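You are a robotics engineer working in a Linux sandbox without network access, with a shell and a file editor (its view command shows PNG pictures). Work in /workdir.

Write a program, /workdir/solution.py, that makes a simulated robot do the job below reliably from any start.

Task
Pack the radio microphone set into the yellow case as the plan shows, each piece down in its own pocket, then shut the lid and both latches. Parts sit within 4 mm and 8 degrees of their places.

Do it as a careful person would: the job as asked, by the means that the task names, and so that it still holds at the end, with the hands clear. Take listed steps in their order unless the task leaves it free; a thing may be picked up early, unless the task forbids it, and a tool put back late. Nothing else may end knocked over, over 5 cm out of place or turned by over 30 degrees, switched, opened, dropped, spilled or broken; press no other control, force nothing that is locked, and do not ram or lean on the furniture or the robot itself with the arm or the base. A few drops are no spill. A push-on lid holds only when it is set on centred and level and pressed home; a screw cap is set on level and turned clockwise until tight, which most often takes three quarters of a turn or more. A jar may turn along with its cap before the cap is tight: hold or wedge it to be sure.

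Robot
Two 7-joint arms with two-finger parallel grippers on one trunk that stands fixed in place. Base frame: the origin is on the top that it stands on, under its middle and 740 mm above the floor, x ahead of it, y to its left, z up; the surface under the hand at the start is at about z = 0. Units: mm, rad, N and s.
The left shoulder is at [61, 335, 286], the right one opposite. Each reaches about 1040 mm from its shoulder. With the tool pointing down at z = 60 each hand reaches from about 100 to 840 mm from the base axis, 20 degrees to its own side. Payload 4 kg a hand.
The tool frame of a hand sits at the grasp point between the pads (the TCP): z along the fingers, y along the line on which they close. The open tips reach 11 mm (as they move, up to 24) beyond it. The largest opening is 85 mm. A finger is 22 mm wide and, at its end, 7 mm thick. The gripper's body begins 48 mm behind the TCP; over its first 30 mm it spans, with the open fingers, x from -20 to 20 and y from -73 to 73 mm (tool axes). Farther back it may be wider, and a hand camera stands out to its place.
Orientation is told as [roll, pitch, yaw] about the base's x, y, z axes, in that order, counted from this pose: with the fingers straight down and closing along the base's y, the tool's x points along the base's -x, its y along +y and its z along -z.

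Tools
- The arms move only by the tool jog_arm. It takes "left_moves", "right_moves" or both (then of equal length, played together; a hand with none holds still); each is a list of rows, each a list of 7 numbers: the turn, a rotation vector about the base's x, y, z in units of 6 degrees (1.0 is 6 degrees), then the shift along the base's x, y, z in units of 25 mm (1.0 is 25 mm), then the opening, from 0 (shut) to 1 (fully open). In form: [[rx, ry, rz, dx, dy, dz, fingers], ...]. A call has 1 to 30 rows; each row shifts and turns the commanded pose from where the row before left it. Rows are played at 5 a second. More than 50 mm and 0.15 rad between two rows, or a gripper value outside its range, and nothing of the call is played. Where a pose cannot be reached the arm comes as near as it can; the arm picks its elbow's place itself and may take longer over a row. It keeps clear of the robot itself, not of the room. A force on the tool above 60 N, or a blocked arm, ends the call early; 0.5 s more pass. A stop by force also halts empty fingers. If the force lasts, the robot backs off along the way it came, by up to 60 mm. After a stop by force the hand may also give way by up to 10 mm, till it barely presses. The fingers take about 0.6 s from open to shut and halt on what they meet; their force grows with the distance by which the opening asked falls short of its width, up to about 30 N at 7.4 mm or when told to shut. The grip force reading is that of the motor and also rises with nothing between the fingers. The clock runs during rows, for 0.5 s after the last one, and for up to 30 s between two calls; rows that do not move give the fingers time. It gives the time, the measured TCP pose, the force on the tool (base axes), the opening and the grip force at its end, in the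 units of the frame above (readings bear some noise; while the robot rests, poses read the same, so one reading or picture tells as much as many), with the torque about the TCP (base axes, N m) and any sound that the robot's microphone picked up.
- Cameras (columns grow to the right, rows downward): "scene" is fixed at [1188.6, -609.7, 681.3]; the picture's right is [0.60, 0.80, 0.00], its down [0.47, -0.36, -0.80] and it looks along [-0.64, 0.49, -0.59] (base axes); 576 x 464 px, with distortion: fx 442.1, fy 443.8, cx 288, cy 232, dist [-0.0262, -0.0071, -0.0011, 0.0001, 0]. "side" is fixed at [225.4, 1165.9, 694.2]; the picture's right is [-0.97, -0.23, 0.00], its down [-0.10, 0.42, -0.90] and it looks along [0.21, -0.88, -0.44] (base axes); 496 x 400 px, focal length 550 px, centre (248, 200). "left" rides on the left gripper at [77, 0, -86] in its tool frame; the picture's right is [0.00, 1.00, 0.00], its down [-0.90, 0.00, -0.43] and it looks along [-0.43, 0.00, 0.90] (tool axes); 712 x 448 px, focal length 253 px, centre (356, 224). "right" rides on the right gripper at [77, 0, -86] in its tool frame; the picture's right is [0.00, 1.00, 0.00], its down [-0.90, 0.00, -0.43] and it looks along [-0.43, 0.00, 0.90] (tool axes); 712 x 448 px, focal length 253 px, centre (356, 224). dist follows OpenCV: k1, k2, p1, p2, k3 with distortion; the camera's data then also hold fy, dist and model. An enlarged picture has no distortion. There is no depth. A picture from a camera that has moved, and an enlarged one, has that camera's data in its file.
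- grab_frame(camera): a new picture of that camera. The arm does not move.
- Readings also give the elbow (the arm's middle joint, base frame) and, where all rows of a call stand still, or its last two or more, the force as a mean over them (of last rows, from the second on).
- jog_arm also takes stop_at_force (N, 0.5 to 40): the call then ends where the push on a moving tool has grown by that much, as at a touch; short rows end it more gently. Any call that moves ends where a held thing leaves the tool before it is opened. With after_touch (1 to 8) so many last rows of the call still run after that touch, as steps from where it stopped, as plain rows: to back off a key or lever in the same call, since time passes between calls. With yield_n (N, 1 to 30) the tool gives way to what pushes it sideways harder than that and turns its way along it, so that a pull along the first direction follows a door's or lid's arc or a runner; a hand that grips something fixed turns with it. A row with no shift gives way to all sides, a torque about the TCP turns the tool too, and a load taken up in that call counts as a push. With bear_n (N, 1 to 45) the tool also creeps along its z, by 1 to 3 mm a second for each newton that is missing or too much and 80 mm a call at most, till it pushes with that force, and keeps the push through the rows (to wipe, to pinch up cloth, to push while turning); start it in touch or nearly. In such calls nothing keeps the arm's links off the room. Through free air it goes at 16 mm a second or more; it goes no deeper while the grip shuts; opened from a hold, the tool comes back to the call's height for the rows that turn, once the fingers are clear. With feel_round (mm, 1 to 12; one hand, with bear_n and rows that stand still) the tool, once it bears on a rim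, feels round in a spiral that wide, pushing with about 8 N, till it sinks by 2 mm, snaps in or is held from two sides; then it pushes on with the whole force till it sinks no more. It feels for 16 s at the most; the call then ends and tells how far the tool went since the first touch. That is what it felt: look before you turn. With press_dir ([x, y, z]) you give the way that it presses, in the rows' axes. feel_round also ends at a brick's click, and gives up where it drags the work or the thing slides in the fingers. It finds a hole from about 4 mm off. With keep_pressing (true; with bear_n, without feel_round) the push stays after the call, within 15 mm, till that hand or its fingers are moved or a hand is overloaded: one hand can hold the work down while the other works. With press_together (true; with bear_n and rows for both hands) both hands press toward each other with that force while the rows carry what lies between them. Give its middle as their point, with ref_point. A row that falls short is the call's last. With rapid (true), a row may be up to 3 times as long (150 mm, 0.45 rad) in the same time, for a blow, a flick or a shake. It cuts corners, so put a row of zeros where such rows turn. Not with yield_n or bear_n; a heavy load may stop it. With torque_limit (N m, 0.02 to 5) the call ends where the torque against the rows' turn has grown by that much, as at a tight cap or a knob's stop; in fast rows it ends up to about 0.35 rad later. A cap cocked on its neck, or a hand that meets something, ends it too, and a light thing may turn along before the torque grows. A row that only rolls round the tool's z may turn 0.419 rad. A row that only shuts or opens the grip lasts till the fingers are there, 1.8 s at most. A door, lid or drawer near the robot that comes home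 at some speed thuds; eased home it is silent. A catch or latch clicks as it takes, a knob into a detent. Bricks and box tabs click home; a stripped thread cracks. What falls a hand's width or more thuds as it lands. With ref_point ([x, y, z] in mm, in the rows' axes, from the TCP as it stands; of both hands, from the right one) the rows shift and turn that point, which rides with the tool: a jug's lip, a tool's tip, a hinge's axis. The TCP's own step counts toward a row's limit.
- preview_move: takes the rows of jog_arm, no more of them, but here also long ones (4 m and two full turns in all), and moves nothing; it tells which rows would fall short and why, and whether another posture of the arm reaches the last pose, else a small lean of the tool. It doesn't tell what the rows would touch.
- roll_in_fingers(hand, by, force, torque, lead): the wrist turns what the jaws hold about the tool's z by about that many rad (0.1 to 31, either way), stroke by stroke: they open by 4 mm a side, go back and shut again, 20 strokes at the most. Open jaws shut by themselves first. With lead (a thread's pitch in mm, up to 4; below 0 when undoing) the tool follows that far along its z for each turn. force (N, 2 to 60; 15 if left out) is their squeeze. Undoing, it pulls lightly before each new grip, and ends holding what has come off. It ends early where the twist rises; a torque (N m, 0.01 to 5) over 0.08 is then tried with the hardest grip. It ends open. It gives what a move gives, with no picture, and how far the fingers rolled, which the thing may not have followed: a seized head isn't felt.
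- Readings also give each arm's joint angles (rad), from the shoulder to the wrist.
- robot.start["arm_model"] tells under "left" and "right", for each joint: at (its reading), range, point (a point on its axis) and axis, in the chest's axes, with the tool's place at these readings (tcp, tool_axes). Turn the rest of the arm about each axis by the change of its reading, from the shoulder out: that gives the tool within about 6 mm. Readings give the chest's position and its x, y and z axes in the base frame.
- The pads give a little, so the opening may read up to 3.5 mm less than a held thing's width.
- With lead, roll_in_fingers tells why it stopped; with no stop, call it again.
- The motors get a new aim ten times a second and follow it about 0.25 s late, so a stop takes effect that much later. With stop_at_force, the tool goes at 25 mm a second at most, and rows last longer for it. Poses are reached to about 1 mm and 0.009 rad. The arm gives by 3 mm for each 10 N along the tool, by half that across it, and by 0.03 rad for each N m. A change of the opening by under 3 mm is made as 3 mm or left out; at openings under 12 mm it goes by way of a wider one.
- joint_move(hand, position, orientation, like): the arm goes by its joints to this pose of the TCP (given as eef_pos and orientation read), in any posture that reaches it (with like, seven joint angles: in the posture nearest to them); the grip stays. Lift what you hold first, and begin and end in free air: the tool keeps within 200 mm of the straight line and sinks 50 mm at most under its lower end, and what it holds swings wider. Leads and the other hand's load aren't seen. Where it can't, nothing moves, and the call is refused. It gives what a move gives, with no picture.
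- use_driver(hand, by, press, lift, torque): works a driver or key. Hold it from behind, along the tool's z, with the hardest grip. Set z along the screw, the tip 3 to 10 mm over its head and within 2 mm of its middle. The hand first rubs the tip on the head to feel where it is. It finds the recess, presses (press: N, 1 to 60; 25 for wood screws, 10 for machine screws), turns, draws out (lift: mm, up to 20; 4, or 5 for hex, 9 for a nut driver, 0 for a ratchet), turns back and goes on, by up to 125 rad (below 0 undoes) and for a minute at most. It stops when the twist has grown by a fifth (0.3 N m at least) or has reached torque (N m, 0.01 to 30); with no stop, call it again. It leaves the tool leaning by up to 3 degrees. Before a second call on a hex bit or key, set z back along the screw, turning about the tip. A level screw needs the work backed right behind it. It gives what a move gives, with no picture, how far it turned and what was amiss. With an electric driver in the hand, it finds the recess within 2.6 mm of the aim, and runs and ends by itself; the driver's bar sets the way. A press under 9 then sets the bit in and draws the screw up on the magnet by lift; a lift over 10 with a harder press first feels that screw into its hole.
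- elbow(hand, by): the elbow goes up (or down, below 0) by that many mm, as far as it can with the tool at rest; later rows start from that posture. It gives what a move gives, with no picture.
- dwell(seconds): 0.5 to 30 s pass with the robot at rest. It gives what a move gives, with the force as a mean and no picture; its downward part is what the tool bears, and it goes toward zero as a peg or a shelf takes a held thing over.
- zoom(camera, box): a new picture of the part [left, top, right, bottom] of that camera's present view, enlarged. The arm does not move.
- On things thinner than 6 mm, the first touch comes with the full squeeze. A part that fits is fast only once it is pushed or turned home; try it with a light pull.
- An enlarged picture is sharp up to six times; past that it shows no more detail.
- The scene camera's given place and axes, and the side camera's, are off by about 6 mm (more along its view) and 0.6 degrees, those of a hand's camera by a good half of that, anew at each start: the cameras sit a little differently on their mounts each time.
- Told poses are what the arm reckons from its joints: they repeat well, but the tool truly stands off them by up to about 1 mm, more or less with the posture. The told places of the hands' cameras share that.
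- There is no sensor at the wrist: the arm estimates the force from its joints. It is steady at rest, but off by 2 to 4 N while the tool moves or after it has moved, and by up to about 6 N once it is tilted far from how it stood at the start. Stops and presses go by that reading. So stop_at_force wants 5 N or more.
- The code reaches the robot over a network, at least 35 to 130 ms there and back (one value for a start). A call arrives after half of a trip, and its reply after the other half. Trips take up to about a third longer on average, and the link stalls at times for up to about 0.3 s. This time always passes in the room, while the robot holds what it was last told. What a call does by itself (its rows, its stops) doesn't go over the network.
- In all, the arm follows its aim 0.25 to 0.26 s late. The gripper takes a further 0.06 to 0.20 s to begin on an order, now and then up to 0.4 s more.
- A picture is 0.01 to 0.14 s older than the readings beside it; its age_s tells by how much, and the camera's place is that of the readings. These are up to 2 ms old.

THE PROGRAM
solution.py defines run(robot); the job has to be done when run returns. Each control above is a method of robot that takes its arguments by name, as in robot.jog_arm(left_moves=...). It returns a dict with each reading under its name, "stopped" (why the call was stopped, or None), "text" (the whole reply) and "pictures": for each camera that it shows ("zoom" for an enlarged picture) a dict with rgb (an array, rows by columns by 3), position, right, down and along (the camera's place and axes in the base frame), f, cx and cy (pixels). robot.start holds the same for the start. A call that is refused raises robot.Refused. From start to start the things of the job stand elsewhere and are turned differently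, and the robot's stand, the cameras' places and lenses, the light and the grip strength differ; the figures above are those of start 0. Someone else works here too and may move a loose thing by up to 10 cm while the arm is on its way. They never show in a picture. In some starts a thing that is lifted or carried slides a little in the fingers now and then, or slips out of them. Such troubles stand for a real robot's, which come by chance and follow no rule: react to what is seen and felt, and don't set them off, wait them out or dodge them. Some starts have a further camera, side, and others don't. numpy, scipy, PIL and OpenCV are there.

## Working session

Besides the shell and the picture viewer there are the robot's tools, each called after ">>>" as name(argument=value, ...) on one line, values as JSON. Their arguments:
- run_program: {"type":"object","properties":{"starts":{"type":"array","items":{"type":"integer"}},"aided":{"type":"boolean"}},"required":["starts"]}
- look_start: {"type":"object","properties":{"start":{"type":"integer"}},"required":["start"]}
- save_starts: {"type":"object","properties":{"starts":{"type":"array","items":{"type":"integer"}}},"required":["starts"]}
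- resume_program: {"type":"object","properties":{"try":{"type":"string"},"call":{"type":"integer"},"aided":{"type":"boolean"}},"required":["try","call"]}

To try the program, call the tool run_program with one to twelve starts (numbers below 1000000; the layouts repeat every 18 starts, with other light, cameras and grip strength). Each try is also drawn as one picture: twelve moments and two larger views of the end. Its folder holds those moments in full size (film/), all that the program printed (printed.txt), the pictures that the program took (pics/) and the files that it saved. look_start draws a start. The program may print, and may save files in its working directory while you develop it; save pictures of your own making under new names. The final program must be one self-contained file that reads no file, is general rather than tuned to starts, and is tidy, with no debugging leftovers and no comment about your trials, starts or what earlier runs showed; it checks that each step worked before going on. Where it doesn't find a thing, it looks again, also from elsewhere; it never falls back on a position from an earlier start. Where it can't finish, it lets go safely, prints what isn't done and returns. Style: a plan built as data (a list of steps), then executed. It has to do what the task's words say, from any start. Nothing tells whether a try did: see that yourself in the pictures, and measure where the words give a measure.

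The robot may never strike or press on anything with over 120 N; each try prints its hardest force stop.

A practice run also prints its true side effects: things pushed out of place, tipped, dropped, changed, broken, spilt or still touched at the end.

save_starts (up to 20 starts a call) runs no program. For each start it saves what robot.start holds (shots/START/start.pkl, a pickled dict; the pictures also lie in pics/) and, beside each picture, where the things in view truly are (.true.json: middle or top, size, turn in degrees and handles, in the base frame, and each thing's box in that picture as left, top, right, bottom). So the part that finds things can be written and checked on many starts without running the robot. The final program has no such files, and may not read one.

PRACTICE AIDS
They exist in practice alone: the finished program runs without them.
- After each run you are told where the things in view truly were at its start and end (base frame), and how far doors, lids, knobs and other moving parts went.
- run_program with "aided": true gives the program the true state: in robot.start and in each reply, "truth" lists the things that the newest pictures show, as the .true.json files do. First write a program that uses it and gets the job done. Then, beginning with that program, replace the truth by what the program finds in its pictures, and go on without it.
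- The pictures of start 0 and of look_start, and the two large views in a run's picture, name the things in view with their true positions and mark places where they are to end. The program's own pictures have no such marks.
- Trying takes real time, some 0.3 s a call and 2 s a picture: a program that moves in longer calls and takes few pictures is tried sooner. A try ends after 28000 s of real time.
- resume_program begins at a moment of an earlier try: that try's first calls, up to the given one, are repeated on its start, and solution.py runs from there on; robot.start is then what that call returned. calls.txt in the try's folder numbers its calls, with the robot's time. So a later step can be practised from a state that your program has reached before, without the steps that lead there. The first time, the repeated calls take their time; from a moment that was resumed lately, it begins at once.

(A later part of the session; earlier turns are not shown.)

```bash
cd /workdir; cat src/e_pictures.py src/f_outlines.py
```

```text
# ---------------------------------------------------------------- pictures and edge fitting

HUES = {"red": (1, 13), "orange": (27, 9), "gold": (42, 12), "yellow": (51, 9), "green": (130, 32), "blue": (219, 20)}
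STRONG_EDGE = {"light": 0.22, "tint": 0.3}      # the step across an edge that counts in full


class Picture:
    """A picture with its camera; a hand's picture also knows where the fingers hide the view."""

    def __init__(self, shot, mount=None, tool=None, opening=None):
        self.rgb = shot["rgb"]
        self.told = Frame(shot["position"], np.c_[shot["right"], shot["down"], shot["along"]])
        self.mount, self.tool, self.opening = mount or Frame(), tool, opening
        self.focal = np.float32([shot["f"], shot.get("fy") or shot["f"]])
        self.centre = np.float32([shot["cx"] - 0.5, shot["cy"] - 0.5])
        self.distortion = shot.get("dist")
        self.size = np.array(self.rgb.shape[1::-1])
        self.cache = {}

    @property
    def camera(self):
        return self.told @ self.mount

    def pixels(self, seen):
        """Pixel positions of points in the camera's frame."""
        flat = np.clip(seen[..., :2] / np.maximum(seen[..., 2:], 1e-3), -20, 20)
        if self.distortion is not None:
            square = np.minimum((flat ** 2).sum(-1, keepdims=True), 2)
            flat = flat * (1 + self.distortion[0] * square + self.distortion[1] * square ** 2)
        return flat * self.focal + self.centre

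    def project(self, points):
        return self.pixels(self.camera.local(points))

    def on_level(self, pixels, height):
        """Where the rays through pixels meet a level plane."""
        camera = self.camera
        rays = np.c_[(np.atleast_2d(pixels) - self.centre) / self.focal, np.ones(len(np.atleast_2d(pixels)))] @ camera.axes.T
        return camera.origin + rays * (height - camera.origin[2]) / np.minimum(rays[:, 2:], -1e-3)

    def scale(self, point):
        """Pixels for each millimetre at a point."""
        return self.focal[0] / max(self.camera.local(point)[2], 20)

    def open_view(self):
        """1 where the picture shows the room, 0 at its border and where the hand is in the way."""
        if "open" not in self.cache:
            mask = np.zeros(self.rgb.shape[:2], np.uint8)
            mask[2:-2, 2:-2] = 1
            if self.tool is not None:
                spheres = hand_spheres(self.opening)
                seen = self.camera.local(self.tool(spheres[:, :3]))
                ring = np.array([(np.cos(a), np.sin(a), 0) for a in np.arange(10) * np.pi / 5])
                for centre, radius in zip(seen, spheres[:, 3] + 2.2):
                    if centre[2] > radius + 5:
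                        edge = centre + radius * ring @ rod("", (0, 0, 0), centre, 1).frame.axes.T
                        cv2.fillConvexPoly(mask, np.round(self.pixels(edge)).astype(np.int32), 0)
            self.cache["open"] = mask.astype(np.float32)
        return self.cache["open"]

    def colours(self):
        """The picture from 0 to 1, with the cast of the light taken out."""
        if "colours" not in self.cache:
            rgb = cv2.GaussianBlur(self.rgb.astype(np.float32) / 255, (0, 0), 0.7)
            some = rgb[::4, ::4].reshape(-1, 3)
            some = some[(some.max(1) > 0.18) & (some.max(1) < 0.97)]
            cast = np.ones(3, np.float32)
            for greyness in (0.6, 0.78):
                grey = some[(some / cast).min(1) > greyness * (some / cast).max(1)]
                if len(grey) > 300:
                    cast = np.median(grey / grey.mean(1, keepdims=True), axis=0)
            self.cache["colours"] = rgb / cast
        return self.cache["colours"]

    def channel(self, name):
        """The log of the brightness ("light"), or how strongly each pixel has one of HUES (0 to 1)."""
        if name not in self.cache:
            rgb = self.colours()
            if name == "light":
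                self.cache[name] = np.log(rgb.mean(2) + 0.05)
            else:
                if "hsv" not in self.cache:
                    self.cache["hsv"] = cv2.split(cv2.cvtColor(rgb, cv2.COLOR_RGB2HSV))
                hue, saturation, value = self.cache["hsv"]
                middle, spread = HUES[name]
                vivid = np.clip((saturation * value / (value + 0.04) - 0.12) / 0.45, 0, 1)
                self.cache[name] = vivid * np.exp(-0.5 * (((hue - middle + 180) % 360 - 180) / spread) ** 4)
        return self.cache[name]

    def slopes(self, name, blur):
        """A channel's gradient, scaled so that a strong edge gives 1 at any blur."""
        key = (name, round(blur, 1))
        if key not in self.cache:
            smooth = cv2.GaussianBlur(self.channel(name), (0, 0), blur)
            gain = np.float32(2.5 * np.hypot(blur, 1.1) / STRONG_EDGE.get(name, STRONG_EDGE["tint"]))
            self.cache[key] = np.dstack(np.gradient(smooth)[::-1]) * gain
        return self.cache[key]


def sample(image, pixels):
    """An image's values at pixel positions of any shape; 0 outside."""
    flat = pixels.reshape(-1, 2).astype(np.float32)
    padded = np.resize(flat, (len(flat) // 256 + 1, 256, 2))
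    values = cv2.remap(image, padded, None, cv2.INTER_LINEAR).reshape(-1, *image.shape[2:])
    return values[:len(flat)].reshape(*pixels.shape[:-1], *image.shape[2:])


# Points on an edge of a thing, the edge's direction, a direction to its outer side, the channel that shows it,
# and whether that channel is higher inside (1), lower inside (-1) or either (0).
Edge = namedtuple("Edge", "points along outward channel sense")
# A thing in a picture: edges(eye) lists its edges as seen from a point in its frame, and place(change) is its
# frame in the camera's after a change of the fitted values.
Sight = namedtuple("Sight", "picture edges place blockers")
Fit = namedtuple("Fit", "change support count")


def traced(picture, edges, frame, blockers):
    """Those points of edges that are in view, with their pixels and outward normals; frame is in the camera's."""
    for edge in edges:
        seen = frame(edge.points)
        pixels = picture.pixels(seen)
        normals = unit(picture.pixels(frame(edge.points + edge.along)) - pixels)[:, ::-1] * (1, -1)
        normals *= np.sign(((picture.pixels(frame(edge.points + edge.outward)) - pixels) * normals).sum(1, keepdims=True))
        shown = (seen[:, 2] > 15) & (sample(picture.open_view(), pixels) > 0.99)
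        if blockers is not None and shown.any():
            shown[shown] = ~blockers.hide(picture.camera.origin, picture.camera(seen[shown]))
        if shown.any():
            yield edge, edge.points[shown], pixels[shown], normals[shown]


def response(picture, edge, pixels, normals, blur):
    """How well the picture shows an edge at these pixels."""
    fall = -(sample(picture.slopes(edge.channel, blur), pixels) * normals).sum(-1)
    return fall * edge.sense if edge.sense else np.abs(fall)


def lattice(*axes):
    return np.array(list(itertools.product(*axes)), float)


def shift_scores(picture, edges, frame, shifts, step, blockers=None):
    """How well a thing's edges lie on the picture's after each of some shifts that are a step apart."""
    camera = picture.camera
    blur = np.clip(0.5 * step * picture.scale(frame.origin), 1, 8).round()
    total, count = np.zeros(len(shifts)), 0
    local = camera.inverse() @ frame
    for edge, points, _, normals in traced(picture, edges(frame.local(camera.origin)), local, blockers):
        pixels = picture.pixels(np.float32(local(points)) + np.float32(shifts @ camera.axes)[:, None])
        total += np.tanh(np.maximum(response(picture, edge, pixels, np.float32(normals), blur), 0)).sum(1)
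        count += len(points)
    return total / (count + 8)


def search(pictures, edges, frames, reach, step, blockers=None, rise=0.0):
    """(score, frame), best first, for the shift of each frame that best lays a thing's edges on those of the pictures."""
    level = np.arange(-reach, reach + 1e-6, step)
    shifts, found = lattice(level, level, np.arange(-rise, rise + 1e-6, step)), []
    for frame in frames:
        scores = np.mean([shift_scores(picture, edges, frame, shifts, step, blockers) for picture in pictures], axis=0)
        found.append((scores.max(), frame.shifted(shifts[np.argmax(scores)])))
    return sorted(found, key=lambda pair: -pair[0])


def locate(pictures, marks, around, reach, swing=np.pi, step=8.0):
    """(score, frame) of the level placement around a frame at which the pictures best show (hues, points, weight) marks."""
    margin = int(max(np.linalg.norm(points[:, :2], axis=1).max() for _, points, _ in marks) / step) + 1
    count = int(reach / step)
    axis = step * np.arange(-count - margin, count + margin + 1)
    x, y = np.meshgrid(axis + around.origin[0], axis + around.origin[1], indexing="ij")
    yaws = around.yaw + np.arange(-swing, swing, 0.05)
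    side = 2 * count + 1
    scores = np.zeros((len(yaws), side, side), np.float32)
    for hues, points, weight in marks:
        layers = [np.dstack([cv2.GaussianBlur(sum(map(p.channel, hues)), (0, 0), 1), np.ones_like(p.open_view())]) * p.open_view()[..., None]
                  for p in pictures]
        for height in np.unique(points[:, 2]):
            level = np.dstack([x, y, np.full_like(x, height)])
            total = sum(sample(layer, picture.project(level)) for picture, layer in zip(pictures, layers))
            plan = total[..., 0] / np.maximum(total[..., 1], 1) * weight / len(points)
            for score, yaw in zip(scores, yaws):
                for i, j, _ in np.round(points[points[:, 2] == height] @ turn(yaw=yaw).T / step).astype(int) + margin:
                    score += plan[i:i + side, j:j + side]
    k, i, j = np.unravel_index(np.argmax(scores), scores.shape)
    return scores[k, i, j], Frame.flat(x[i + margin, 0], y[0, j + margin], yaws[k])


def edge_offsets(picture, edge, pixels, normals, reach):
    """How far along its normal each point finds its edge, and how clearly."""
    steps = np.arange(-reach - 1.5, reach + 1.51, 0.5)
    line = pixels[:, None] + steps[:, None] * normals[:, None]
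    sideways = 1.5 * normals[:, None, ::-1] * (1, -1)
    strength = sum(response(picture, edge, line + side * sideways, normals[:, None], 0.7) for side in (-1, 0, 1)) / 3
    peaks = (strength >= np.roll(strength, 1, 1)) & (strength > np.roll(strength, -1, 1)) & (np.abs(steps) <= reach)
    merit = np.where(peaks, np.sqrt(np.maximum(strength, 0)) * np.exp(-0.5 * (steps / reach) ** 2), 0)
    best, rows = np.argmax(merit, axis=1), np.arange(len(pixels))
    clear = np.where(merit[rows, best] > 0, np.clip(strength[rows, best], 0, 1), 0)
    colours = sum(sample(picture.colours(), line + side * sideways) for side in (-1, 0, 1))
    strength = np.linalg.norm(np.gradient(colours, axis=1), axis=2)
    best = np.clip(np.argmax(strength * (np.abs(steps - steps[best, None]) <= 2), axis=1), 1, len(steps) - 2)
    before, peak, after = (strength[rows, best + i] for i in (-1, 0, 1))
    between_steps = np.clip(0.5 * (after - before) / np.maximum(2 * peak - before - after, 1e-6), -1, 1)
    return steps[best] + 0.5 * between_steps, clear


def fit(sights, spread, reaches=(3.0, 2.0, 1.2, 1.0)):
    """The change, with the given prior spread, that lays edges on their pictures; reaches are in mm."""
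    spread = np.array(spread, float)
    change, support, count = np.zeros(len(spread)), 0.0, 0
    for reach in reaches:
        slopes, offsets, weights, tolerances = [], [], [], []
        for picture, edges, place, blockers in sights:
            frame = place(change)
            nudged = [place(change + 1e-3 * step) for step in np.diag(spread)]
            for edge, points, pixels, normals in traced(picture, edges(frame.inverse().origin), frame, blockers):
                scale = picture.focal[0] / np.median(frame(points)[:, 2])
                width = max(reach * scale, 2.5)
                offset, clear = edge_offsets(picture, edge, pixels, normals, width)
                slopes.append(np.array([((picture.pixels(other(points)) - pixels) * normals).sum(1) * 1e3 for other in nudged]).T)
                offsets.append(offset)
                weights.append(np.where(clear > 0.2, clear, 0))
                tolerances.append(np.full(len(points), max(0.3 * width, 0.9)))
        if not slopes:
            return Fit(change, 0.0, 0)
        slopes, offsets, weights, tolerances = map(np.concatenate, (slopes, offsets, weights, tolerances))
        trust = min(1.0, 40 * len(sights) / len(offsets))
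        step = np.zeros(len(spread))
        for _ in range(6):
            left = (offsets - slopes @ step) / tolerances
            weighted = slopes * (trust * weights / tolerances ** 2 / (1 + left ** 2) ** 1.5)[:, None]
            step = np.linalg.solve(weighted.T @ slopes + np.eye(len(spread)), weighted.T @ offsets - change / spread)
        change = change + step * spread
        count = len(offsets)
        support = np.mean((weights > 0) & (np.abs(offsets - slopes @ step) < 2 * tolerances))
    return Fit(change, support, count)


def nudge(change):
    """A small motion from three shifts and a rotation vector."""
    return Frame(change[:3], spin(change[3:]))


def refine(picture, edges, frame, spread, blockers=None, **options):
    """A thing's frame fitted to one picture, and the fit; spread is about its own axes (shifts, then turns)."""
    local = picture.camera.inverse() @ frame
    found = fit([Sight(picture, edges, lambda change: local @ nudge(change), blockers)], np.maximum(spread, 1e-6), **options)
    return frame @ nudge(found.change), found
# ---------------------------------------------------------------- how the things look

def loop_edge(corners, channel, sense, spacing=3.0, trim=1.2):
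    """Points along a closed convex loop, clear of the corners of its longer sides."""
    corners = np.array(corners, float)
    points, along = [], []
    for a, b in zip(corners, np.roll(corners, -1, axis=0)):
        length = np.linalg.norm(b - a)
        if length > 1:
            count = max(int((length - 2 * trim) / spacing), 1)
            points.append(a + np.outer(trim + (np.arange(count) + 0.5) / count * (length - 2 * trim), (b - a) / length))
            along.append(np.tile((b - a) / length, (count, 1)))
    points = np.concatenate(points)
    return Edge(points, np.concatenate(along), unit(points - corners.mean(0)), channel, sense)


def only(edge, keep, **changes):
    return edge._replace(points=edge.points[keep], along=edge.along[keep], outward=edge.outward[keep], **changes)


def silhouette(vertices, eye, channel, sense, spacing=3.0):
    """The outline of a convex body."""
    seen = rod("", eye, vertices.mean(0), 1).frame.axes.T @ (vertices - eye).T
    hull = cv2.convexHull((1000 * seen[:2] / np.maximum(seen[2], 1)).T.astype(np.float32).copy(), returnPoints=False)
    return loop_edge(vertices[hull.ravel()], channel, sense, spacing)


def bevelled(half, bevel):
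    return np.array([np.multiply(signs, half - bevel * (np.arange(3) != axis))
                     for signs in itertools.product((-1, 1), repeat=3) for axis in range(3)])


def lathed(profile):
    """Vertices of a body of revolution from (z, radius) pairs."""
    return np.concatenate([circle(0, 0, z, radius) for z, radius in profile])


WINDSHIELD_SHAPE = lathed([(-30, 18.9), (-27, 21), (11, 21), (21.8, 18), (28.3, 10.6), (30, 0.5)])
TIN_SHAPE = lathed([(-26, 20.5), (18, 21), (26, 21)])
MIC_BODY = lathed([(-82.3, MIC_RADIUS), (49, MIC_RADIUS)])[:, [2, 0, 1]]
MIC_TAIL = lathed([(-101, MIC_RADIUS), (-82.3, MIC_RADIUS)])[:, [2, 0, 1]]
MIC_HEAD = lathed([(61, 20), (84, 20), (93.5, 17), (99.5, 10), (101, 0.5)])[:, [2, 0, 1]]
MIC_RING = np.concatenate([circle(0, 0, x, 24, 6) for x in (49, 61)])[:, [2, 0, 1]]


def mic_edges(kind, eye):
    body = silhouette(MIC_BODY, eye, kind.tint, 1)
    clear = ~Solids([rod("", (49, 0, 0), (61, 0, 0), 21)]).hide(eye, body.points, spare=0.5)
    edges = [only(body, clear & (np.abs(body.along[:, 0]) > 0.9))]
    for x, side in ((-82.3, -1), (49, 1)):
        rim = loop_edge(circle(0, 0, x, MIC_RADIUS)[:, [2, 0, 1]], kind.tint, 1)
        facing = (unit(eye - rim.points) * rim.outward).sum(1) > 0.25
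        if side < 0 or eye[0] < 47:
            edges.append(only(rim._replace(outward=np.tile([side, 0.0, 0.0], (len(rim.points), 1))), facing))
    if eye[0] > 51:
        ring = loop_edge(MIC_RING[:6], kind.tint, -1, spacing=2.0)
        reach = (ring.points - eye) * ((ring.points[:, 2:] - 12) / (eye[2] - ring.points[:, 2:])) + ring.points
        edges.append(only(ring, (ring.points[:, 2] > 12) & (np.abs(reach[:, 1]) < 9)))
    ring, tail, head = (silhouette(shape, eye, "light", sense, 2.0) for shape, sense in ((MIC_RING, -1), (MIC_TAIL, -1), (MIC_HEAD, 0)))
    return edges + [only(ring, np.abs(ring.points[:, 1]) > 19), only(tail, tail.points[:, 0] < -85), only(head, head.points[:, 0] > 86)]


def piece_edges(kind):
    """A function that lists a piece's edges as seen from a point in its frame."""
    half = np.array(kind.size) / 2

    def edges(eye):
        if kind.form == "mic":
            return mic_edges(kind, eye)
        if kind is WINDSHIELD:
            return [silhouette(WINDSHIELD_SHAPE, eye, kind.tint, 1)]
        if kind is TIN:
            body = silhouette(TIN_SHAPE, eye, kind.tint, 1)
            out = [only(body, body.points[:, 2] < 14), loop_edge(circle(0, 0, half[2], 21), "light", 0)]
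        elif kind.tint == "pale":
            out = [silhouette(bevelled(half, kind.bevel), eye, "light", 0)]
        else:
            out = [silhouette(bevelled(half, kind.bevel), eye, kind.tint, 1)]
        if unit(eye - half * UP)[2] > 0.3:
            if kind.label:
                label = oblong(0, 0, half[2] + 0.2, *kind.label)
                channel, sense = ("light", 1) if kind in (TIN, RECEIVER) else (kind.tint, -1)
                out.append(loop_edge(label, channel, sense, 7.0 if kind is RECEIVER else 3.0))
            if kind is RECEIVER:
                out += [loop_edge(circle(x, 0, half[2] + 0.5, 6, 14), "gold", 1) for x in (-54, 54)]
        return out

    return edges


def pocket_rims(pocket):
    """The upper edge of a pocket, in the case frame."""
    kind, frame = pocket.kinds[0], Frame.flat(pocket.x, pocket.y, pocket.yaw, FOAM_TOP)
    if kind.form == "round":
        return [loop_edge(frame(circle(0, 0, 0, kind.size[0] / 2 + 1.5, 32)), "light", 0)]
    if kind.form == "box":
        return [loop_edge(frame(oblong(0, 0, 0, kind.size[0] + 3, kind.size[1] + 3)), "light", 0, 4.0, 2.5)]
    rims = [loop_edge(frame(oblong(x, 0, 0, length, width)), "light", 0, 5.0, 2.5) for x, length, width in ((-27, 152, 33), (76, 54, 51))]
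    return [only(rim, np.abs(frame.local(rim.points)[:, 0] - 49) > 1) for rim in rims]


def joined(edges):
    return Edge(*(np.concatenate([edge[i] for edge in edges]) for i in range(3)), edges[0].channel, edges[0].sense)


def steepness(edge, eye):
    """Above 0 where the inner face of a wall that hangs from an edge shows."""
    inward = np.cross(edge.along, UP)
    inward *= -np.sign((inward * edge.outward).sum(1, keepdims=True))
    return ((eye - edge.points) * inward).sum(1) / np.maximum(eye[2] - edge.points[:, 2], 1)


def open_case_edges(empty):
    """A function that lists the edges of the open case's tray with these pockets empty."""
    rims = joined([rim for pocket in empty for rim in pocket_rims(pocket)]) if empty else None
    foot = loop_edge(oblong(0, 0, FOAM_TOP, 314.6, 234.8), "yellow", -1, 5.0, 6)
    crown = loop_edge(oblong(0, 0, RIM - 1, 317, 236.5), "yellow", -1, 5.0, 6)

    def edges(eye):
        out = [only(foot, steepness(foot, eye) > 0.03), only(crown, steepness(crown, eye) < -0.03)]
        if rims:
            slope = steepness(rims, eye)
            out += [only(rims, slope > 0.12, sense=-1), only(rims, slope < -0.02, sense=1)]
        return out

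    return edges


def shut_case_edges(eye):
    """The outline of the shut case, but for its front and back, where latches, tab and hinges stand out."""
    outline = silhouette(bevelled(np.array([165, 125, 55.0]), 3.0) + 55 * UP, eye, "yellow", 1, 6.0)
    x, y, _ = np.abs(outline.points.T)
    return [only(outline, (y < 115) | (x > 135) | (outline.points[:, 2] > 100) & (x > 40))]


def case_marks():
    """The open case: a yellow rim on tray and lid, and none inside them or round the tray."""
    def ring(length, width, z):
        return loop_edge(oblong(0, 0, z, length, width), None, 0, 30.0).points

    lid = lid_frame(LID_OPEN)
    crest = lid([(x, -250, z) for x in np.linspace(-150, 150, 7) for z in (6, 40)])
    return [(["yellow"], ring(323, 243, RIM), 1.0), (["yellow"], crest.round(), 0.3),
            (["yellow"], ring(275, 195, RIM), -0.7), (["yellow"], ring(375, 295, 0), -0.3)]


def patch(pocket):
    """Points on the plan's drawing of a piece, clear of its print."""
    length, width = (120, 26) if pocket.kinds[0].form == "mic" else np.multiply(pocket.kinds[0].size[:2], 0.85)
    points = [(x * length / 2 - 22 * (pocket.kinds[0].form == "mic"), y * 0.8 * width / 2, 0) for x in (-0.7, 0, 0.7) for y in (-1, 1)]
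    return on_sheet(Frame.flat(pocket.x, pocket.y, pocket.yaw)(points))


def board_marks():
    """The plan: coloured patches on a dark ground."""
    def patches(tint):
        return np.concatenate([patch(pocket) for pocket in POCKETS if pocket.kinds[0].tint in tint]).round()

    ground = on_sheet([(x, y, 0) for x in np.linspace(-135, 135, 7) for y in (-57, 0, 44)]).round()
    return [(["red", "blue"], patches(("red", "blue")), 0.5), (["orange"], patches(("orange",)), 0.3),
            (["green"], patches(("green",)), 0.2), (list(HUES), ground, -0.5)]


def sheet_edges(_):
    """The plan's yellow frame and coloured bars."""
    return [loop_edge(on_sheet(oblong(0, 0, 0, 314, 234)), "yellow", -1, 10.0, 10),
            *(loop_edge(on_sheet(circle(pocket.x, pocket.y, 0, 21.5, 16)), "orange", 1) for pocket in POCKETS if WINDSHIELD in pocket.kinds)]
```

```bash
cd /workdir; cat src/g_finding.py src/h_hand.py
```

```text
# ---------------------------------------------------------------- finding things in pictures

Match = namedtuple("Match", "score frame shown")
SURE, LIKELY, FAINT = 0.5, 0.35, 0.3    # scores of a match: believed, worth a closer look, and enough where it is expected
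LEGIBLE = 0.45                          # the score of a print that is believed


def hints(picture, tint, known=()):
    """Points over the table where the picture shows, outside known solids, a patch that could be a piece; bright ones first."""
    light, view = picture.channel("light"), picture.open_view().copy()
    for solid in known:
        corners = picture.camera.local(solid.frame(lattice(*np.outer(solid.half + 2, (-1, 1)))))
        if corners[:, 2].min() > 10:
            cv2.fillConvexPoly(view, cv2.convexHull(picture.pixels(corners).astype(np.int32)), 0)
    if tint == "pale":
        grey = picture.colours().min(2) > 0.7 * picture.colours().max(2)
        masks = [grey & (light > level) for level in np.arange(0, -1.2, -0.08)]
    else:
        masks = [picture.channel(tint) > 0.35]
    points = []
    for mask in masks:
        mask = cv2.morphologyEx((mask * view).astype(np.uint8), cv2.MORPH_CLOSE, np.ones((3, 3), np.uint8))
        count, labels, stats, centres = cv2.connectedComponentsWithStats(mask)
        for index in range(1, count):
            point = picture.on_level(centres[index], 55 if tint == "pale" else 30)[0]
            scale, (width, height, area) = picture.scale(point), stats[index, 2:]
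            if area < max(130 * scale ** 2, 14, 0.2 * width * height) or max(width, height) > 220 * scale:
                continue
            if tint == "pale":
                gap = cv2.distanceTransform((labels != index).astype(np.uint8), cv2.DIST_L2, 3)
                if np.median(light[gap == 0]) - np.percentile(light[(gap > 2) & (gap < 4 + 18 * scale)], 88) < 0.1:
                    continue
            if unit(picture.camera.origin - point)[2] > 0.45 and all(np.linalg.norm(point - other) > 14 for other in points):
                points.append(point)
    return points


def judge(picture, edges, frame, blockers):
    """How well the picture shows a thing at a frame, and what share of its edges is in view."""
    listed = edges(frame.local(picture.camera.origin))
    count = sum(len(points) for _, points, _, _ in traced(picture, listed, picture.camera.inverse() @ frame, blockers))
    return Match(search([picture], edges, [frame], 0, 1.0, blockers)[0][0], frame, count / sum(len(edge.points) for edge in listed))


def settle(pictures, kind, frame, blockers, spread=(4, 4, 0, 0, 0, 0.12)):
    """A piece's frame fitted to pictures; spread is along and about the base's axes."""
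    edges = piece_edges(kind)

    def moved(change):
        return Frame(frame.origin + change[:3], spin(change[3:]) @ frame.axes)

    def sight(picture):
        camera = picture.camera.inverse()
        return Sight(picture, edges, lambda change: camera @ moved(change), blockers)

    found = moved(fit([sight(picture) for picture in pictures], np.maximum(spread, 1e-6)).change)
    scores, _, shown = zip(*(judge(picture, edges, found, blockers) for picture in pictures))
    return Match(np.mean(scores), found, np.mean(shown))


def standing(kind, point, yaw):
    return Frame.flat(*point[:2], yaw) @ rests(kind)[0][0]


def match(picture, kind, near, reach, blockers):
    """The best match for a piece of this kind that stands on the table near a point."""
    span = 360 if kind.form == "mic" else 180 if kind.text else 1
    frames = [standing(kind, near, yaw) for yaw in np.radians(np.arange(0, span, min(12.0, 800 / kind.size[0])))]
    found = search([picture], piece_edges(kind), frames, reach, max(3.0, reach / 6, 2 / picture.scale(near)), blockers)
    return max((settle([picture], kind, frame, blockers) for _, frame in found[:4]), key=lambda option: option.score)


def match_fallen(pictures, kind, near, known):
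    """The best match, in pictures from several sides, for a piece that lies near a point in whatever way."""
    edges, blockers, skin = piece_edges(kind), Solids(known), Piece(kind, Frame()).skin()
    firm = Solids([solid for solid in known if solid.name != "foam"])
    dice = np.random.default_rng(0)

    def possible(frame, overlap):
        return firm.clearance(frame(skin[:, :3])[None], skin[:, 3])[0] > -overlap

    attitudes = [turn(yaw=yaw) @ rest.axes for rest, _ in rests(kind) for yaw in np.radians(range(0, 360, 12))]
    attitudes += list(Rotation.random(300 if kind.form == "round" else 900, 0).as_matrix())
    frames = [Frame(near, axes) for axes in attitudes]
    for step, reach in ((7, 28), (4, 12), (2.5, 5)):
        found = [frame for _, frame in search(pictures, edges, frames, reach, step, blockers, reach) if possible(frame, 2 * step + 4)]
        frames = [Frame(frame.origin, spin(dice.normal(0, size * step, 3)) @ frame.axes) for frame in found[:30] for size in np.linspace(0, 0.025, 8)]
    options = [settle(pictures, kind, frame, blockers, (3, 3, 3, 0.08, 0.08, 0.08)) for frame in found[:10]]
    return max((option for option in options if possible(option.frame, 6)), key=lambda option: option.score, default=Match(0.0, None, 0.0))


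def ink(image):
    """The print in a picture of a label, cropped and at a standard size, with mean 0 and norm 1."""
    rows, columns = (np.flatnonzero(np.sort(image, axis=axis).take(-2, axis=axis) > 0.45 * image.max()) for axis in (1, 0))
    if min(len(rows), len(columns)) < 4:
        return np.zeros((16, 64))
    image = cv2.resize(image[rows[0]:rows[-1] + 1, columns[0]:columns[-1] + 1], (64, 16), interpolation=cv2.INTER_AREA)
    image = cv2.GaussianBlur(image, (0, 0), 1.3)
    return (image - image.mean()) / max(np.linalg.norm(image - image.mean()), 1e-6)


def read_label(picture, kind, frame):
    """How well a piece's print matches as the frame stands, and turned half round."""
    length, width = np.subtract(kind.label or (58, 20), 2.5)
    x, y = np.meshgrid(np.arange(-length / 2, length / 2, 0.25), np.arange(width / 2, -width / 2, -0.25))
    face = sample(picture.colours(), picture.project(frame(np.dstack([x, y, np.full_like(x, kind.size[2] / 2)])))).max(2)
    seen = ink(np.maximum(np.percentile(face, 75) - face, 0))
    sheet = Image.new("L", (400, 80))
    ImageDraw.Draw(sheet).text((10, 5), kind.text, 255, ImageFont.load_default(48), stroke_width=1)
    printed = ink(np.asarray(sheet, np.float32))
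    return (seen * printed).sum(), (seen[::-1, ::-1] * printed).sum()


def oriented(pictures, kind, frame):
    """Of the frames that give a piece the same outline, the one that its print, or the lack of it, tells."""
    def legibility(option):
        facing = [picture for picture in pictures if unit(option.local(picture.camera.origin))[2] > 0.35]
        return max((read_label(picture, kind, option)[0] for picture in facing), default=LEGIBLE)

    if kind.form == "mic":
        return Frame(frame.origin, turn(pitch=-np.arcsin(frame.axes[2, 0]), yaw=frame.yaw))
    if not kind.text:
        return frame
    twins = lattice([0], range(0, 360, 6)) if kind.form == "round" else lattice([0, 180], [0, 180])
    return max((frame @ Frame(axes=turn(roll, 0, yaw)) for roll, yaw in np.radians(twins)), key=legibility)


def see_held(picture, kind, gripped):
    """How a piece lies in the fingers, as a match in the tool's frame; it may have slid or swung from where it was gripped."""
    edges, camera, tool = piece_edges(kind), picture.camera.inverse(), picture.tool
    down = unit(-tool.axes[2] * (1, 0, 1))
    axes = np.c_[np.cross((0, 1, 0), down), (0, 1, 0), down]
    squash = min(picture.opening / kind.size[1], 1) if kind is WINDSHIELD else 1
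    pivot = np.array([0, 0, tip_reach(picture.opening) - 8])

    def fitted(slide, swing):
        def moved(change):
            return nudge(np.r_[pivot + axes @ (change[:3] + slide * UP), change[3:6] + (0, swing, 0)]) @ gripped.shifted(-pivot)

        def seen(change):
            return tool @ Frame(axes=np.diag([1, squash + change[6], 1])) @ moved(change)

        sight = Sight(picture, edges, lambda change: camera @ seen(change), None)
        change = fit([sight], (1.3, 0.8, 2.5, 0.008, 0.015, 0.008, 0.06)).change
        found = judge(picture, edges, seen(change), None)._replace(frame=moved(change))
        return found.score - 0.012 * np.linalg.norm(found.frame.origin - gripped.origin) - 0.1 * bool(swing), found

    options = [fitted(slide, 0) for slide in range(0, 21, 5)]
    if kind is not WINDSHIELD and max(found.score for _, found in options) < SURE:
        options += [fitted(slide, swing) for slide in (0, 6, 12) for swing in np.radians(range(-50, 51, 4))]
    return max(options, key=lambda option: option[0])[1]


def calibrate(case, pictures):
    """The case's frame, each camera's true seat and the fit, from each hand's pictures of the empty case."""
    edges = open_case_edges(POCKETS)
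    spread, sights = [8, 8, 0.03] + [3, 3, 4, 0.005, 0.005, 0.005] * len(pictures), []

    def sight(picture, mount, stray):
        def place(change):
            camera = picture.told.shifted(change[stray:stray + 3]) @ nudge(change[mount:mount + 6])
            return camera.inverse() @ case @ Frame.flat(*change[:3])
        return Sight(picture, edges, place, None)

    for index, own in enumerate(pictures):
        for picture in own:
            sights.append(sight(picture, 3 + 6 * index, len(spread)))
            spread += [0.5, 0.5, 0.5]
    found = fit(sights, spread, (10, 7, 5, 3, 2, 1.2, 1))
    mounts = [nudge(found.change[3 + 6 * index:9 + 6 * index]) for index in range(len(pictures))]
    return case @ Frame.flat(*found.change[:3]), mounts, found
# ---------------------------------------------------------------- the hands

ROW_SHIFT, ROW_TURN, MOST_ROWS = 46.0, 0.14, 30
TOUCH = 8.0     # the growth of force that counts as a touch


class Setback(Exception):
    """Something did not go as it should; the step can be tried anew."""


def attempt(name, action, *arguments):
    """Whether an action went through; tells of the setback if not."""
    try:
        action(*arguments)
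    except Setback as setback:
        print(f"{name}: {setback}")
        return False
    return True


def eased(a, b, stride):
    """Poses from a to b, one for each row, that start and end slowly."""
    turned = Rotation.from_euler("xyz", [a[3:], (a[3:] + b[3:]) / 2])
    swing = max(np.linalg.norm(b[3:] - a[3:]), 2 * (turned[1] * turned[0].inv()).magnitude())
    count = int(np.ceil(max(1.5 * np.linalg.norm(b[:3] - a[:3]) / stride, 1.7 * swing / ROW_TURN, 1)))
    share = np.arange(1, count + 1) / count
    return a + np.outer(share ** 2 * (3 - 2 * share), b - a)


class Hand:
    """One arm with its gripper and camera; aim is the commanded pose, pose the measured one."""

    def __init__(self, robot, side):
        self.robot, self.side = robot, side
        self.arm = Arm(side, robot.start)
        self.aim = np.zeros(6)
        self.read(robot.start)
        self.aim, self.grip, self.mount = self.pose, FULL_OPENING, Frame()
        self.load = self.grasp = self.held = None   # the piece in the fingers, how it was taken, and its frame in the tool's
        self.first_picture = self.picture(robot.start["pictures"][side])
        self.lens = self.tool.inverse() @ self.first_picture.told
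        self.field = cv2.erode(self.first_picture.open_view(), np.ones((31, 31), np.uint8))
        self.park = np.r_[self.arm.shoulder + (200, 270 * np.sign(self.arm.shoulder[1]), 100), 0, 0, 0]
        self.park[5] = wrap(self.arm.bearing(self.park) + np.pi)
        self.parked = self.arm.solids(self.arm.posture(self.park), FULL_OPENING)

    @property
    def idle(self):
        return np.linalg.norm(self.aim[:3] - self.park[:3]) < 15

    def read(self, reply):
        side = self.side
        self.tool = Frame.of_tool(np.r_[reply[f"{side}_eef_pos"], reply[f"{side}_orientation"]])
        self.pose = self.tool.tool_pose(self.aim[5])
        self.joints = np.array(reply[f"{side}_joint angles"])
        self.opening, self.squeeze = reply[f"{side}_opening"], reply[f"{side}_gripper_force"]
        self.force = np.array(reply[f"{side}_contact_force"])
        self.stopped, self.heard = reply.get("stopped"), str(reply.get("heard"))

    def moves(self, poses):
        """The rows that lead from the aim through poses."""
        path = np.r_[self.aim[None], poses]
        turns = Rotation.from_euler("xyz", path[:, 3:])
        rows = np.c_[(turns[1:] * turns[:-1].inv()).as_rotvec() / np.radians(6), np.diff(path[:, :3], axis=0) / 25,
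                     np.full(len(poses), self.grip / FULL_OPENING)]
        return {f"{self.side}_moves": rows.tolist()}

    def can(self, poses):
        """Whether the robot itself sees no hindrance along legs through poses; True if the way is too long to ask about."""
        try:
            return "fall short" not in self.robot.preview_move(**self.moves(between([self.aim, *poses], 1000, 0.7)[1:]))["text"]
        except self.robot.Refused:
            return True

    def play(self, poses, **options):
        """Runs one row for each pose; False if the robot stopped on the way."""
        for first in range(0, len(poses), MOST_ROWS):
            part = np.array(poses[first:first + MOST_ROWS])
            reply = self.robot.jog_arm(**self.moves(part), **options)
            self.aim = part[-1]
            self.read(reply)
            if self.stopped:
                self.aim = self.pose
                return False
        return True

    def near(self, pose):
        """The pose with the yaw that lies nearest to the hand's."""
        return np.r_[pose[:5], self.aim[5] + wrap(pose[5] - self.aim[5])]

    def off(self, pose):
        """How far the tool stands from a pose, counting a turn as it shows 100 mm away."""
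        return np.linalg.norm((self.pose - pose) * (1, 1, 1, 100, 100, 100))

    def rest(self):
        """Lets the arm come to rest."""
        self.read(self.robot.dwell(seconds=0.5))

    def go(self, *poses, stride=ROW_SHIFT):
        """Moves through free air along straight legs, and comes to rest."""
        legs = [eased(a, b, stride) for a, b in zip((self.aim, *poses), poses) if np.abs(b - a).max() > 1e-6]
        if legs and not self.play(np.concatenate(legs)):
            raise Setback(f"the {self.side} hand was stopped ({self.stopped})")
        self.rest()
        short, self.aim = self.off(self.aim), self.pose
        if short > 5:
            raise Setback(f"the {self.side} hand fell short")

    def back_off(self, pose):
        """Moves away from what the hand touched; its aim may have sunk under the load, and the parting may stop it."""
        for _ in range(3):
            self.play(eased(self.aim, pose, 25))
            self.rest()
            self.aim = self.pose
            if self.off(pose) < 5:
                return
        raise Setback(f"the {self.side} hand cannot back off")

    def feel(self, pose, stride=5.0):
        """Moves slowly toward a pose till the hand touches something; gives how far short it ended."""
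        if self.play(between([self.aim, pose], stride)[1:], stop_at_force=TOUCH):
            self.rest()
        return np.linalg.norm(self.pose[:3] - pose[:3])

    def bear(self, force, **options):
        """Pushes down on what the hand touches."""
        self.play([self.aim] * 5, bear_n=force, press_dir=[0, 0, -1], **options)
        self.aim = self.pose

    def fingers(self, opening):
        self.grip = float(np.clip(opening, 0, FULL_OPENING))
        self.play([self.aim])
        self.rest()

    def jump(self, pose):
        """Goes to a pose by the joints, into the posture with the elbow on top; False if it cannot."""
        like = self.arm.posture(pose)
        try:
            reply = self.robot.joint_move(hand=self.side, position=pose[:3].tolist(), orientation=wrap(pose[3:]).tolist(),
                                          like=like.tolist())
        except self.robot.Refused:
            return False
        self.aim = pose
        self.read(reply)
        self.aim = self.pose
        return self.off(pose) < 10 and np.abs(self.joints - like).max() < 0.8

    def eye(self, pose):
        return Frame.of_tool(pose) @ self.lens @ self.mount

    def picture(self, shot):
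        return Picture(shot, self.mount, self.tool, self.opening)

    def look(self, centre=None, radius=0.0):
        """A new picture; given a ball, one that is enlarged to show it."""
        wide = self.first_picture
        if centre is not None:
            corners = np.array(list(itertools.product((-1, 1), repeat=3))) * (radius, radius, 0.4 * radius)
            pixels = wide.pixels(self.eye(self.pose).local(centre) + corners)
            half = wide.size / 2 * np.clip((np.ptp(pixels, axis=0) / wide.size).max(), 1 / 6, 1)
            if half[0] < 0.4 * wide.size[0]:
                middle = np.clip((pixels.min(0) + pixels.max(0)) / 2, half, wide.size - half)
                box = np.r_[middle - half, middle + half].tolist()
                return self.picture(self.robot.zoom(camera=self.side, box=box)["pictures"]["zoom"])
        return self.picture(self.robot.grab_frame(camera=self.side)["pictures"][self.side])

    def shares(self, pose, points, facing, near, blockers):
        """How well (0 to 1) the camera shows each point from a pose; it shows best from within near."""
        eye = self.eye(pose)
        seen = eye.local(points)
        shares = (seen[:, 2] > 60) * sample(self.field, self.first_picture.pixels(seen))
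        shares *= np.clip(near / np.linalg.norm(seen, axis=1), 0, 1) ** 2 * np.clip((unit(eye.origin - points) @ facing - 0.5) / 0.3, 0, 1)
        shares[shares > 0] *= ~blockers.hide(eye.origin, points[shares > 0])
        return shares
```

```bash
cd /workdir; cat src/i_workplace.py
```

```text
# ---------------------------------------------------------------- getting about and looking round

SAFE_HEIGHT = 400.0     # above the open lid and the plan
SEARCH_RADIUS = 720.0   # how far from the case pieces are looked for
FALL_REACH = 250.0      # how far from where it was last seen a piece may lie fallen


class Workplace:
    """The two hands and what they have seen. One hand works while the other is parked."""

    def __init__(self, robot):
        self.robot = robot
        self.hands = [Hand(robot, side) for side in ("left", "right")]
        self.scene = Scene()
        self.wanted = {pocket: pocket.kinds[0] for pocket in POCKETS}
        self.spots = []     # places on the table where pieces have stood
        self.lost = []      # where pieces were last seen that are now missing
        self.unrest = 0     # the setbacks since a piece last went in; they vary the choice of grasp and place
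        self.dice = np.random.default_rng(1)

    def other(self, hand):
        return self.hands[hand is self.hands[0]]

    def solids(self, hand, without=None):
        other = self.other(hand)
        return self.scene.solids(without) + other.arm.solids(other.joints, other.opening)

    def blockers(self, hand, without=None):
        """What can hide something from a hand's camera."""
        return Solids(self.solids(hand, without) + hand.arm.solids(hand.joints, hand.opening)[:3])

    def travel(self, hand, goal):
        """Takes a hand, with what it holds, to a pose by a clear route."""
        load = hand.load
        spheres = load_spheres(load, hand.held, hand.opening) if load else hand_spheres(max(hand.opening, hand.grip))
        route = Space(hand.arm, self.solids(hand, load)).route(hand.joints, hand.aim, goal, spheres, bool(load), approved=hand.can)
        if route is None:
            raise Setback(f"the {hand.side} hand has no clear way")
        hand.go(*route.poses, stride=34.0 if load else ROW_SHIFT)

    def swing_out(self, hand):
        """Raises a hand above everything, and brings its arm by the joints to where it parks."""
        reach = hand.aim[:2] - hand.arm.shoulder[:2]
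        high = np.r_[hand.arm.shoulder[:2] + reach * min(1, 440 / np.linalg.norm(reach)), SAFE_HEIGHT + 50, hand.aim[3:]]
        for goal in (np.r_[hand.aim[:2], max(hand.aim[2], SAFE_HEIGHT - 20), hand.aim[3:]], high):
            hand.play(eased(hand.aim, goal, ROW_SHIFT))
            hand.aim = hand.pose
        if hand.pose[2] < SAFE_HEIGHT - 30 or not hand.jump(shifted(hand.park, 60 * UP)):
            raise Setback(f"the {hand.side} arm cannot take up its working posture")
        hand.go(np.r_[hand.park[:5], hand.aim[5]])

    def raise_hands(self):
        for hand in self.hands:
            if not hand.idle:
                self.swing_out(hand)

    def park(self, hand):
        """Takes a hand out of the way, and its arm back into the posture with the elbow on top."""
        if not hand.idle and not attempt("park a hand", self.travel, hand, hand.park):
            hand.feel(shifted(hand.aim, np.clip(hand.aim[2] - 300, -100, 0) * hand.tool.axes[:, 2]))
            hand.aim = hand.pose
            if not attempt("park a hand", self.travel, hand, hand.park):
                self.swing_out(hand)
        if np.abs(hand.joints - hand.arm.posture(hand.park)).max() > 0.4:
            hand.jump(hand.park)

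    def withdraw(self):
        for hand in self.hands:
            self.park(hand)

    def cleared(self, hand, poses):
        """Parks the other hand; whether this one can then go through some poses."""
        self.park(self.other(hand))
        return hand.can(poses)

    def visit(self, points, worth, heights, near, hands=None, facing=UP, suits=lambda pose: True):
        """Takes a hand to where it best sees these points; gives the hand and how well it sees each."""
        options = []
        for hand in hands or self.hands:
            solids = self.scene.solids() + self.other(hand).parked
            space, blockers = Space(hand.arm, solids), Solids([*solids, hand.arm.base])
            count = 700
            aims = points[self.dice.choice(len(points), count, p=worth / worth.sum())]
            height = self.dice.uniform(*heights, count)
            poses = np.c_[aims[:, :2] + facing[:2] * height[:, None] + self.dice.normal(0, 0.4, (count, 2)) * height[:, None], height,
                          np.zeros(count), self.dice.uniform(-0.45, 0.5, count), self.dice.uniform(-np.pi, np.pi, count)]
            links, stretch = space.arm_gaps(poses)
            poses = poses[(links > 25) & (stretch > 260) & (stretch < 700) & np.array([suits(pose) for pose in poses])][:130]
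            for pose in poses[space.gaps(poses, hand_spheres(FULL_OPENING)) > 35] if len(poses) else []:
                shares = hand.shares(pose, points, facing, near, blockers)
                gain = shares @ worth / (1 + np.linalg.norm(pose[:3] - hand.aim[:3]) / 3000)
                options.append((gain, hand, pose, shares, space))
        for gain, hand, pose, shares, space in sorted(options, key=lambda option: -option[0])[:15]:
            route = gain > 0 and space.route(hand.joints, hand.aim, pose, hand_spheres(FULL_OPENING), detours=25)
            if route and self.cleared(hand, route.poses):
                hand.grip = FULL_OPENING
                hand.go(*route.poses)
                return hand, shares
        raise Setback("no hand gets a view of the place")

    def empty_pockets(self):
        return [pocket for pocket in POCKETS if all(piece.pocket is not pocket for piece in self.scene.pieces)]

    def packed(self):
        return [piece for piece in self.scene.pieces if piece.pocket]

    def loose(self):
        return [piece for piece in self.scene.pieces if not piece.pocket]

    def missing(self):
        """The kinds of piece that are neither packed nor seen on the table."""
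        kinds = list(THE_SET)
        for piece in self.scene.pieces:
            kinds.remove(piece.kind)
        return kinds

    def lose(self, piece):
        """Forgets where a piece is, so that it is looked for anew."""
        self.scene.pieces.remove(piece)
        self.lost.append(piece.frame.origin)

    def see_case(self, hand, picture, reach):
        """Fits the open case to a picture; False if it does not show within that reach of where it was."""
        case = self.scene.case
        frame, found = refine(picture, open_case_edges(self.empty_pockets()), case.frame, (reach / 2, reach / 2, 0.7, 0.003, 0.003, reach / 300),
                              self.blockers(hand), reaches=np.geomspace(reach, 1, 4))
        if found.support < 0.5 - 4 / max(found.count, 1):
            return False
        case.frame = Frame.flat(*frame.origin[:2], frame.yaw)
        return True

    def hunt_case(self, hand, picture, reach, swing):
        """Finds the open case in a picture though it has been shifted and turned; False if it does not show."""
        case = self.scene.case
        before = case.frame
        case.frame = locate([picture], case_marks(), before, reach, swing)[1]
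        frames = [case.frame @ Frame.flat(0, 0, yaw) for yaw in np.radians(np.arange(-4, 4.1, 1))]
        case.frame = search([picture], open_case_edges(self.empty_pockets()), frames, 15, 3, self.blockers(hand))[0][1]
        if self.see_case(hand, picture, 6):
            return True
        case.frame = before
        return False

    def find_case(self):
        """Finds the case and the plan roughly from all cameras, then the case from above."""
        pictures = [hand.first_picture for hand in self.hands]
        pictures += [Picture(shot) for name, shot in self.robot.start["pictures"].items() if name not in ("left", "right")]
        pictures += [hand.look() for hand in self.hands]
        self.scene.case = Case(locate(pictures, case_marks(), Frame((400, 0, 0)), 800)[1])
        self.scene.board = locate(pictures, board_marks(), Frame((400, 0, 0)), 900)[1]
        points = self.scene.case.frame([(pocket.x, pocket.y, FOAM_TOP) for pocket in POCKETS])
        hand, _ = self.visit(points, np.ones(len(points)), (SAFE_HEIGHT - 15, SAFE_HEIGHT + 30), 450)
        if not self.hunt_case(hand, hand.look(), 250, np.pi):
            raise Setback("the case is not in sight")

    def calibrate_cameras(self):
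        """Finds how each hand's camera truly sits, from views of the empty case."""
        case = self.scene.case
        points = case.frame([(pocket.x, pocket.y, FOAM_TOP) for pocket in POCKETS])
        pictures = {}
        for hand in sorted(self.hands, key=lambda hand: np.linalg.norm(hand.aim[:3] - case.frame.origin)):
            yaws = []
            for heights in ((250, 330), (150, 200), (150, 200)):
                self.visit(points, np.ones(len(points)), heights, 260, [hand],
                           suits=lambda pose: all(abs(wrap(pose[5] - yaw)) > 1.2 for yaw in yaws))
                yaws.append(hand.aim[5])
                pictures.setdefault(hand, []).append(hand.look(points.mean(0), 170))
        frame, mounts, found = calibrate(case.frame, list(pictures.values()))
        if found.support < 0.45:
            self.find_case()
            raise Setback("the views of the case do not agree")
        case.frame = frame
        for hand, mount in zip(pictures, mounts):
            hand.mount = mount

    def read_plan(self):
        """Reads from the plan which of two like pieces goes where."""
        pairs = [pocket for pocket in POCKETS if len(pocket.kinds) > 1]
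        sheet = sheet_frame(self.scene.board)
        points = self.scene.board(np.concatenate([patch(pocket) for pocket in POCKETS]))
        hand, _ = self.visit(points + 6 * sheet.axes[:, 2], np.ones(len(points)), (250, SAFE_HEIGHT), 500, facing=sheet.axes[:, 2])
        picture = hand.look(points.mean(0), 250)
        score, board = locate([picture], board_marks(), self.scene.board, 200)
        board, found = refine(picture, sheet_edges, board, (6, 6, 0, 0, 0, 0.04), reaches=(8, 5, 3))
        if score < 0.3 or found.support < 0.35:
            raise Setback("the plan is not in sight")
        self.scene.board = board
        for pocket in pairs:
            pixels = picture.project(board(patch(pocket)))
            self.wanted[pocket] = max(pocket.kinds, key=lambda kind: sample(picture.channel(kind.tint), pixels).mean())
        if len({self.wanted[pocket] for pocket in pairs}) < len(pairs):
            raise Setback("the plan cannot be read")

    def notice(self, hand, picture):
        """Takes a closer look at whatever in a picture could be a missing piece that stands on the table."""
        for tint in ("red", "blue", "green", "orange", "gold", "pale"):
            for point in hints(picture, tint):
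                kinds = {kind for kind in self.missing() if kind.tint == tint or kind is TIN and tint == "pale"}
                blockers = self.blockers(hand)
                if np.linalg.norm(point - self.scene.case.frame.origin) > SEARCH_RADIUS:
                    continue
                if blockers.clearance(point[None, None], 0)[0] < 6 or blockers.hide(picture.camera.origin, point[None])[0]:
                    continue
                guesses = [(match(picture, kind, point, 30 if kind.size[0] > 100 else 20, blockers), kind)
                           for kind in kinds if kind.text or not self.lost]
                for guess, kind in sorted(guesses, key=lambda pair: -pair[0].score):
                    if guess.score > LIKELY + 0.1 * (tint == "pale") and guess.shown > 0.75 and self.identify(hand, kind, guess.frame):
                        break

    def identify(self, hand, kind, guess):
        """Keeps a piece if an enlarged picture shows it where it is guessed to be; its print tells which way round it is."""
        picture = hand.look(guess.origin, max(kind.size) / 2 + 25)
        found = match(picture, kind, guess.origin, 12, self.blockers(hand))
        ahead, back = read_label(picture, kind, found.frame) if kind.text else (1, 0)
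        if found.score < SURE or found.shown < 0.75 or max(ahead, back) < LEGIBLE:
            return False
        self.scene.pieces.append(Piece(kind, found.frame @ Frame.flat(0, 0, np.pi * (back > ahead))))
        self.spots += [found.frame.origin * (1, 1, 0)] * (not self.lost)
        return True

    def notice_fallen(self, picture, inspected):
        """Inspects the patches in a picture that could be a lost piece."""
        eye, known = picture.camera.origin, Solids(self.scene.solids())

        def resting(point):
            """Where a piece that shows in the direction of a point would lie on what is behind it."""
            ray = point + np.outer(np.arange(-130, 130, 4), unit(point - eye))
            return ray[max(np.argmax(known.hide(eye, ray)) - 7, 0)]

        for kind in set(self.missing()):
            alike = [solid for piece in self.scene.pieces if kind.tint in ("pale", piece.kind.tint) for solid in piece.solids()]
            if kind is TIN:
                alike += [solid for solid in self.scene.case.solids() if solid.name != "foam"]
            reach = FALL_REACH if kind.form == "box" else SEARCH_RADIUS
            points = [resting(point) for point in hints(picture, kind.tint, alike + board_solids(self.scene.board))
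                      if any(np.linalg.norm((point - last)[:2]) < reach for last in self.lost)]
            for point in points[:3]:
                if kind in self.missing() and all(other is not kind or np.linalg.norm(point - place) > 20 for other, place in inspected):
                    inspected.append((kind, point))
                    self.inspect(kind, point)

    def look_round(self, point, radius):
        """Enlarged pictures of a ball from up to three sides."""
        pictures = []
        for bearing in self.scene.case.frame.yaw + np.radians([-90, 0, 180, 90]):
            facing = turn(yaw=bearing) @ unit(np.array([0.7, 0, 1]))
            try:
                hand, _ = self.visit(point[None] + 15 * UP, np.ones(1), (190, 260), 260, facing=facing,
                                     suits=lambda pose: unit(self.hands[0].eye(pose).origin - point) @ facing > 0.92)
            except Setback:
                continue
            pictures.append(hand.look(point, radius))
            if len(pictures) == 3:
                break
        return pictures

    def inspect(self, kind, point):
        """Keeps a piece that lies near a point in whatever way."""
        pictures = self.look_round(point, max(kind.size) / 2 + 45)
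        if len(pictures) < 2:
            return
        found = match_fallen(pictures, kind, point, self.scene.solids())
        if found.score < SURE:
            return
        piece = Piece(kind, oriented(pictures, kind, found.frame))
        if not piece.turns:
            piece.frame = standing(kind, piece.frame.origin, piece.frame.yaw)
        self.scene.pieces.append(piece)

    def count_in(self, piece):
        """Counts a loose piece as packed if it lies in its pocket."""
        local, axis = self.scene.case.frame.inverse() @ piece.frame, 0 if piece.kind.form == "mic" else 2
        for pocket in self.empty_pockets():
            off = seat(pocket).inverse() @ local
            if self.wanted[pocket] is piece.kind and np.linalg.norm(off.origin) < 3.5 and off.axes[axis, axis] > 0.995:
                piece.pocket, piece.seat = pocket, Frame(seat(pocket).origin, local.axes)

    def sweep(self, around, reach, heights, views):
        """Looks over a part of the table, from where it shows most that is not yet seen, till no piece is missing."""
        steps = np.linspace(-reach, reach, 31)
        cells = np.array([(around[0] + x, around[1] + y, 40) for x in steps for y in steps if np.hypot(x, y) < reach])
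        cells[self.scene.case.holds(cells) & bool(self.lost), 2] = CARRY_BOTTOM
        unseen, inspected = np.exp(-2 * (np.linalg.norm((cells - around)[:, :2], axis=1) / reach) ** 2), []
        for _ in range(views):
            if not self.missing():
                return
            gaps = Solids(self.scene.solids()[1:]).clearance(cells[:, None], 0, far=500)
            hand, shares = self.visit(cells, unseen * (gaps > 15) * np.exp(-(gaps / 200) ** 2) + 1e-9, heights, heights[1] + 30)
            picture = hand.look()
            self.notice(hand, picture)
            if self.lost:
                self.notice_fallen(picture, inspected)
            unseen = unseen * (1 - 0.9 * shares)

    def survey(self):
        """Looks for the missing pieces: first where they were last seen, then all over the table."""
        for last in self.lost[::-1]:
            self.sweep(last, FALL_REACH, (200, 300), 3)
        self.sweep(self.scene.case.frame.origin, SEARCH_RADIUS, (230, SAFE_HEIGHT), 8)
        if self.missing():
            raise Setback("not found: " + ", ".join(kind.name for kind in self.missing()))
        self.lost = []
        for piece in self.loose():
            self.count_in(piece)

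    def track(self, hand, picture, piece):
        """Follows a loose piece in a picture; gives how far it has moved, or None if it does not show near where it was."""
        blockers = self.blockers(hand, piece)
        start = search([picture], piece_edges(piece.kind), [piece.frame], 9, 3, blockers)[0][1]
        found = settle([picture], piece.kind, start, blockers)
        moved = np.linalg.norm(found.frame.origin - piece.frame.origin)
        if found.score < (FAINT if moved < 3 else SURE):
            return None
        piece.frame = found.frame
        return moved

    def review(self, hand, wanted):
        """Looks anew at the wanted piece under a hand, and at the loose ones around it."""
        picture, changed = hand.look(), []
        for piece in self.loose():
            shown = judge(picture, piece_edges(piece.kind), piece.frame, self.blockers(hand, piece)).shown
            if piece is wanted or shown > 0.55 and np.linalg.norm(piece.frame.origin - picture.camera.origin) < 330:
                moved = self.track(hand, picture, piece)
                if moved is None and (piece is wanted or shown > 0.8):
                    self.lose(piece)
                if piece not in self.scene.pieces or moved and moved > 8:
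                    changed.append(piece.kind.name)
        if changed:
            raise Setback("not where it was: " + ", ".join(changed))
```

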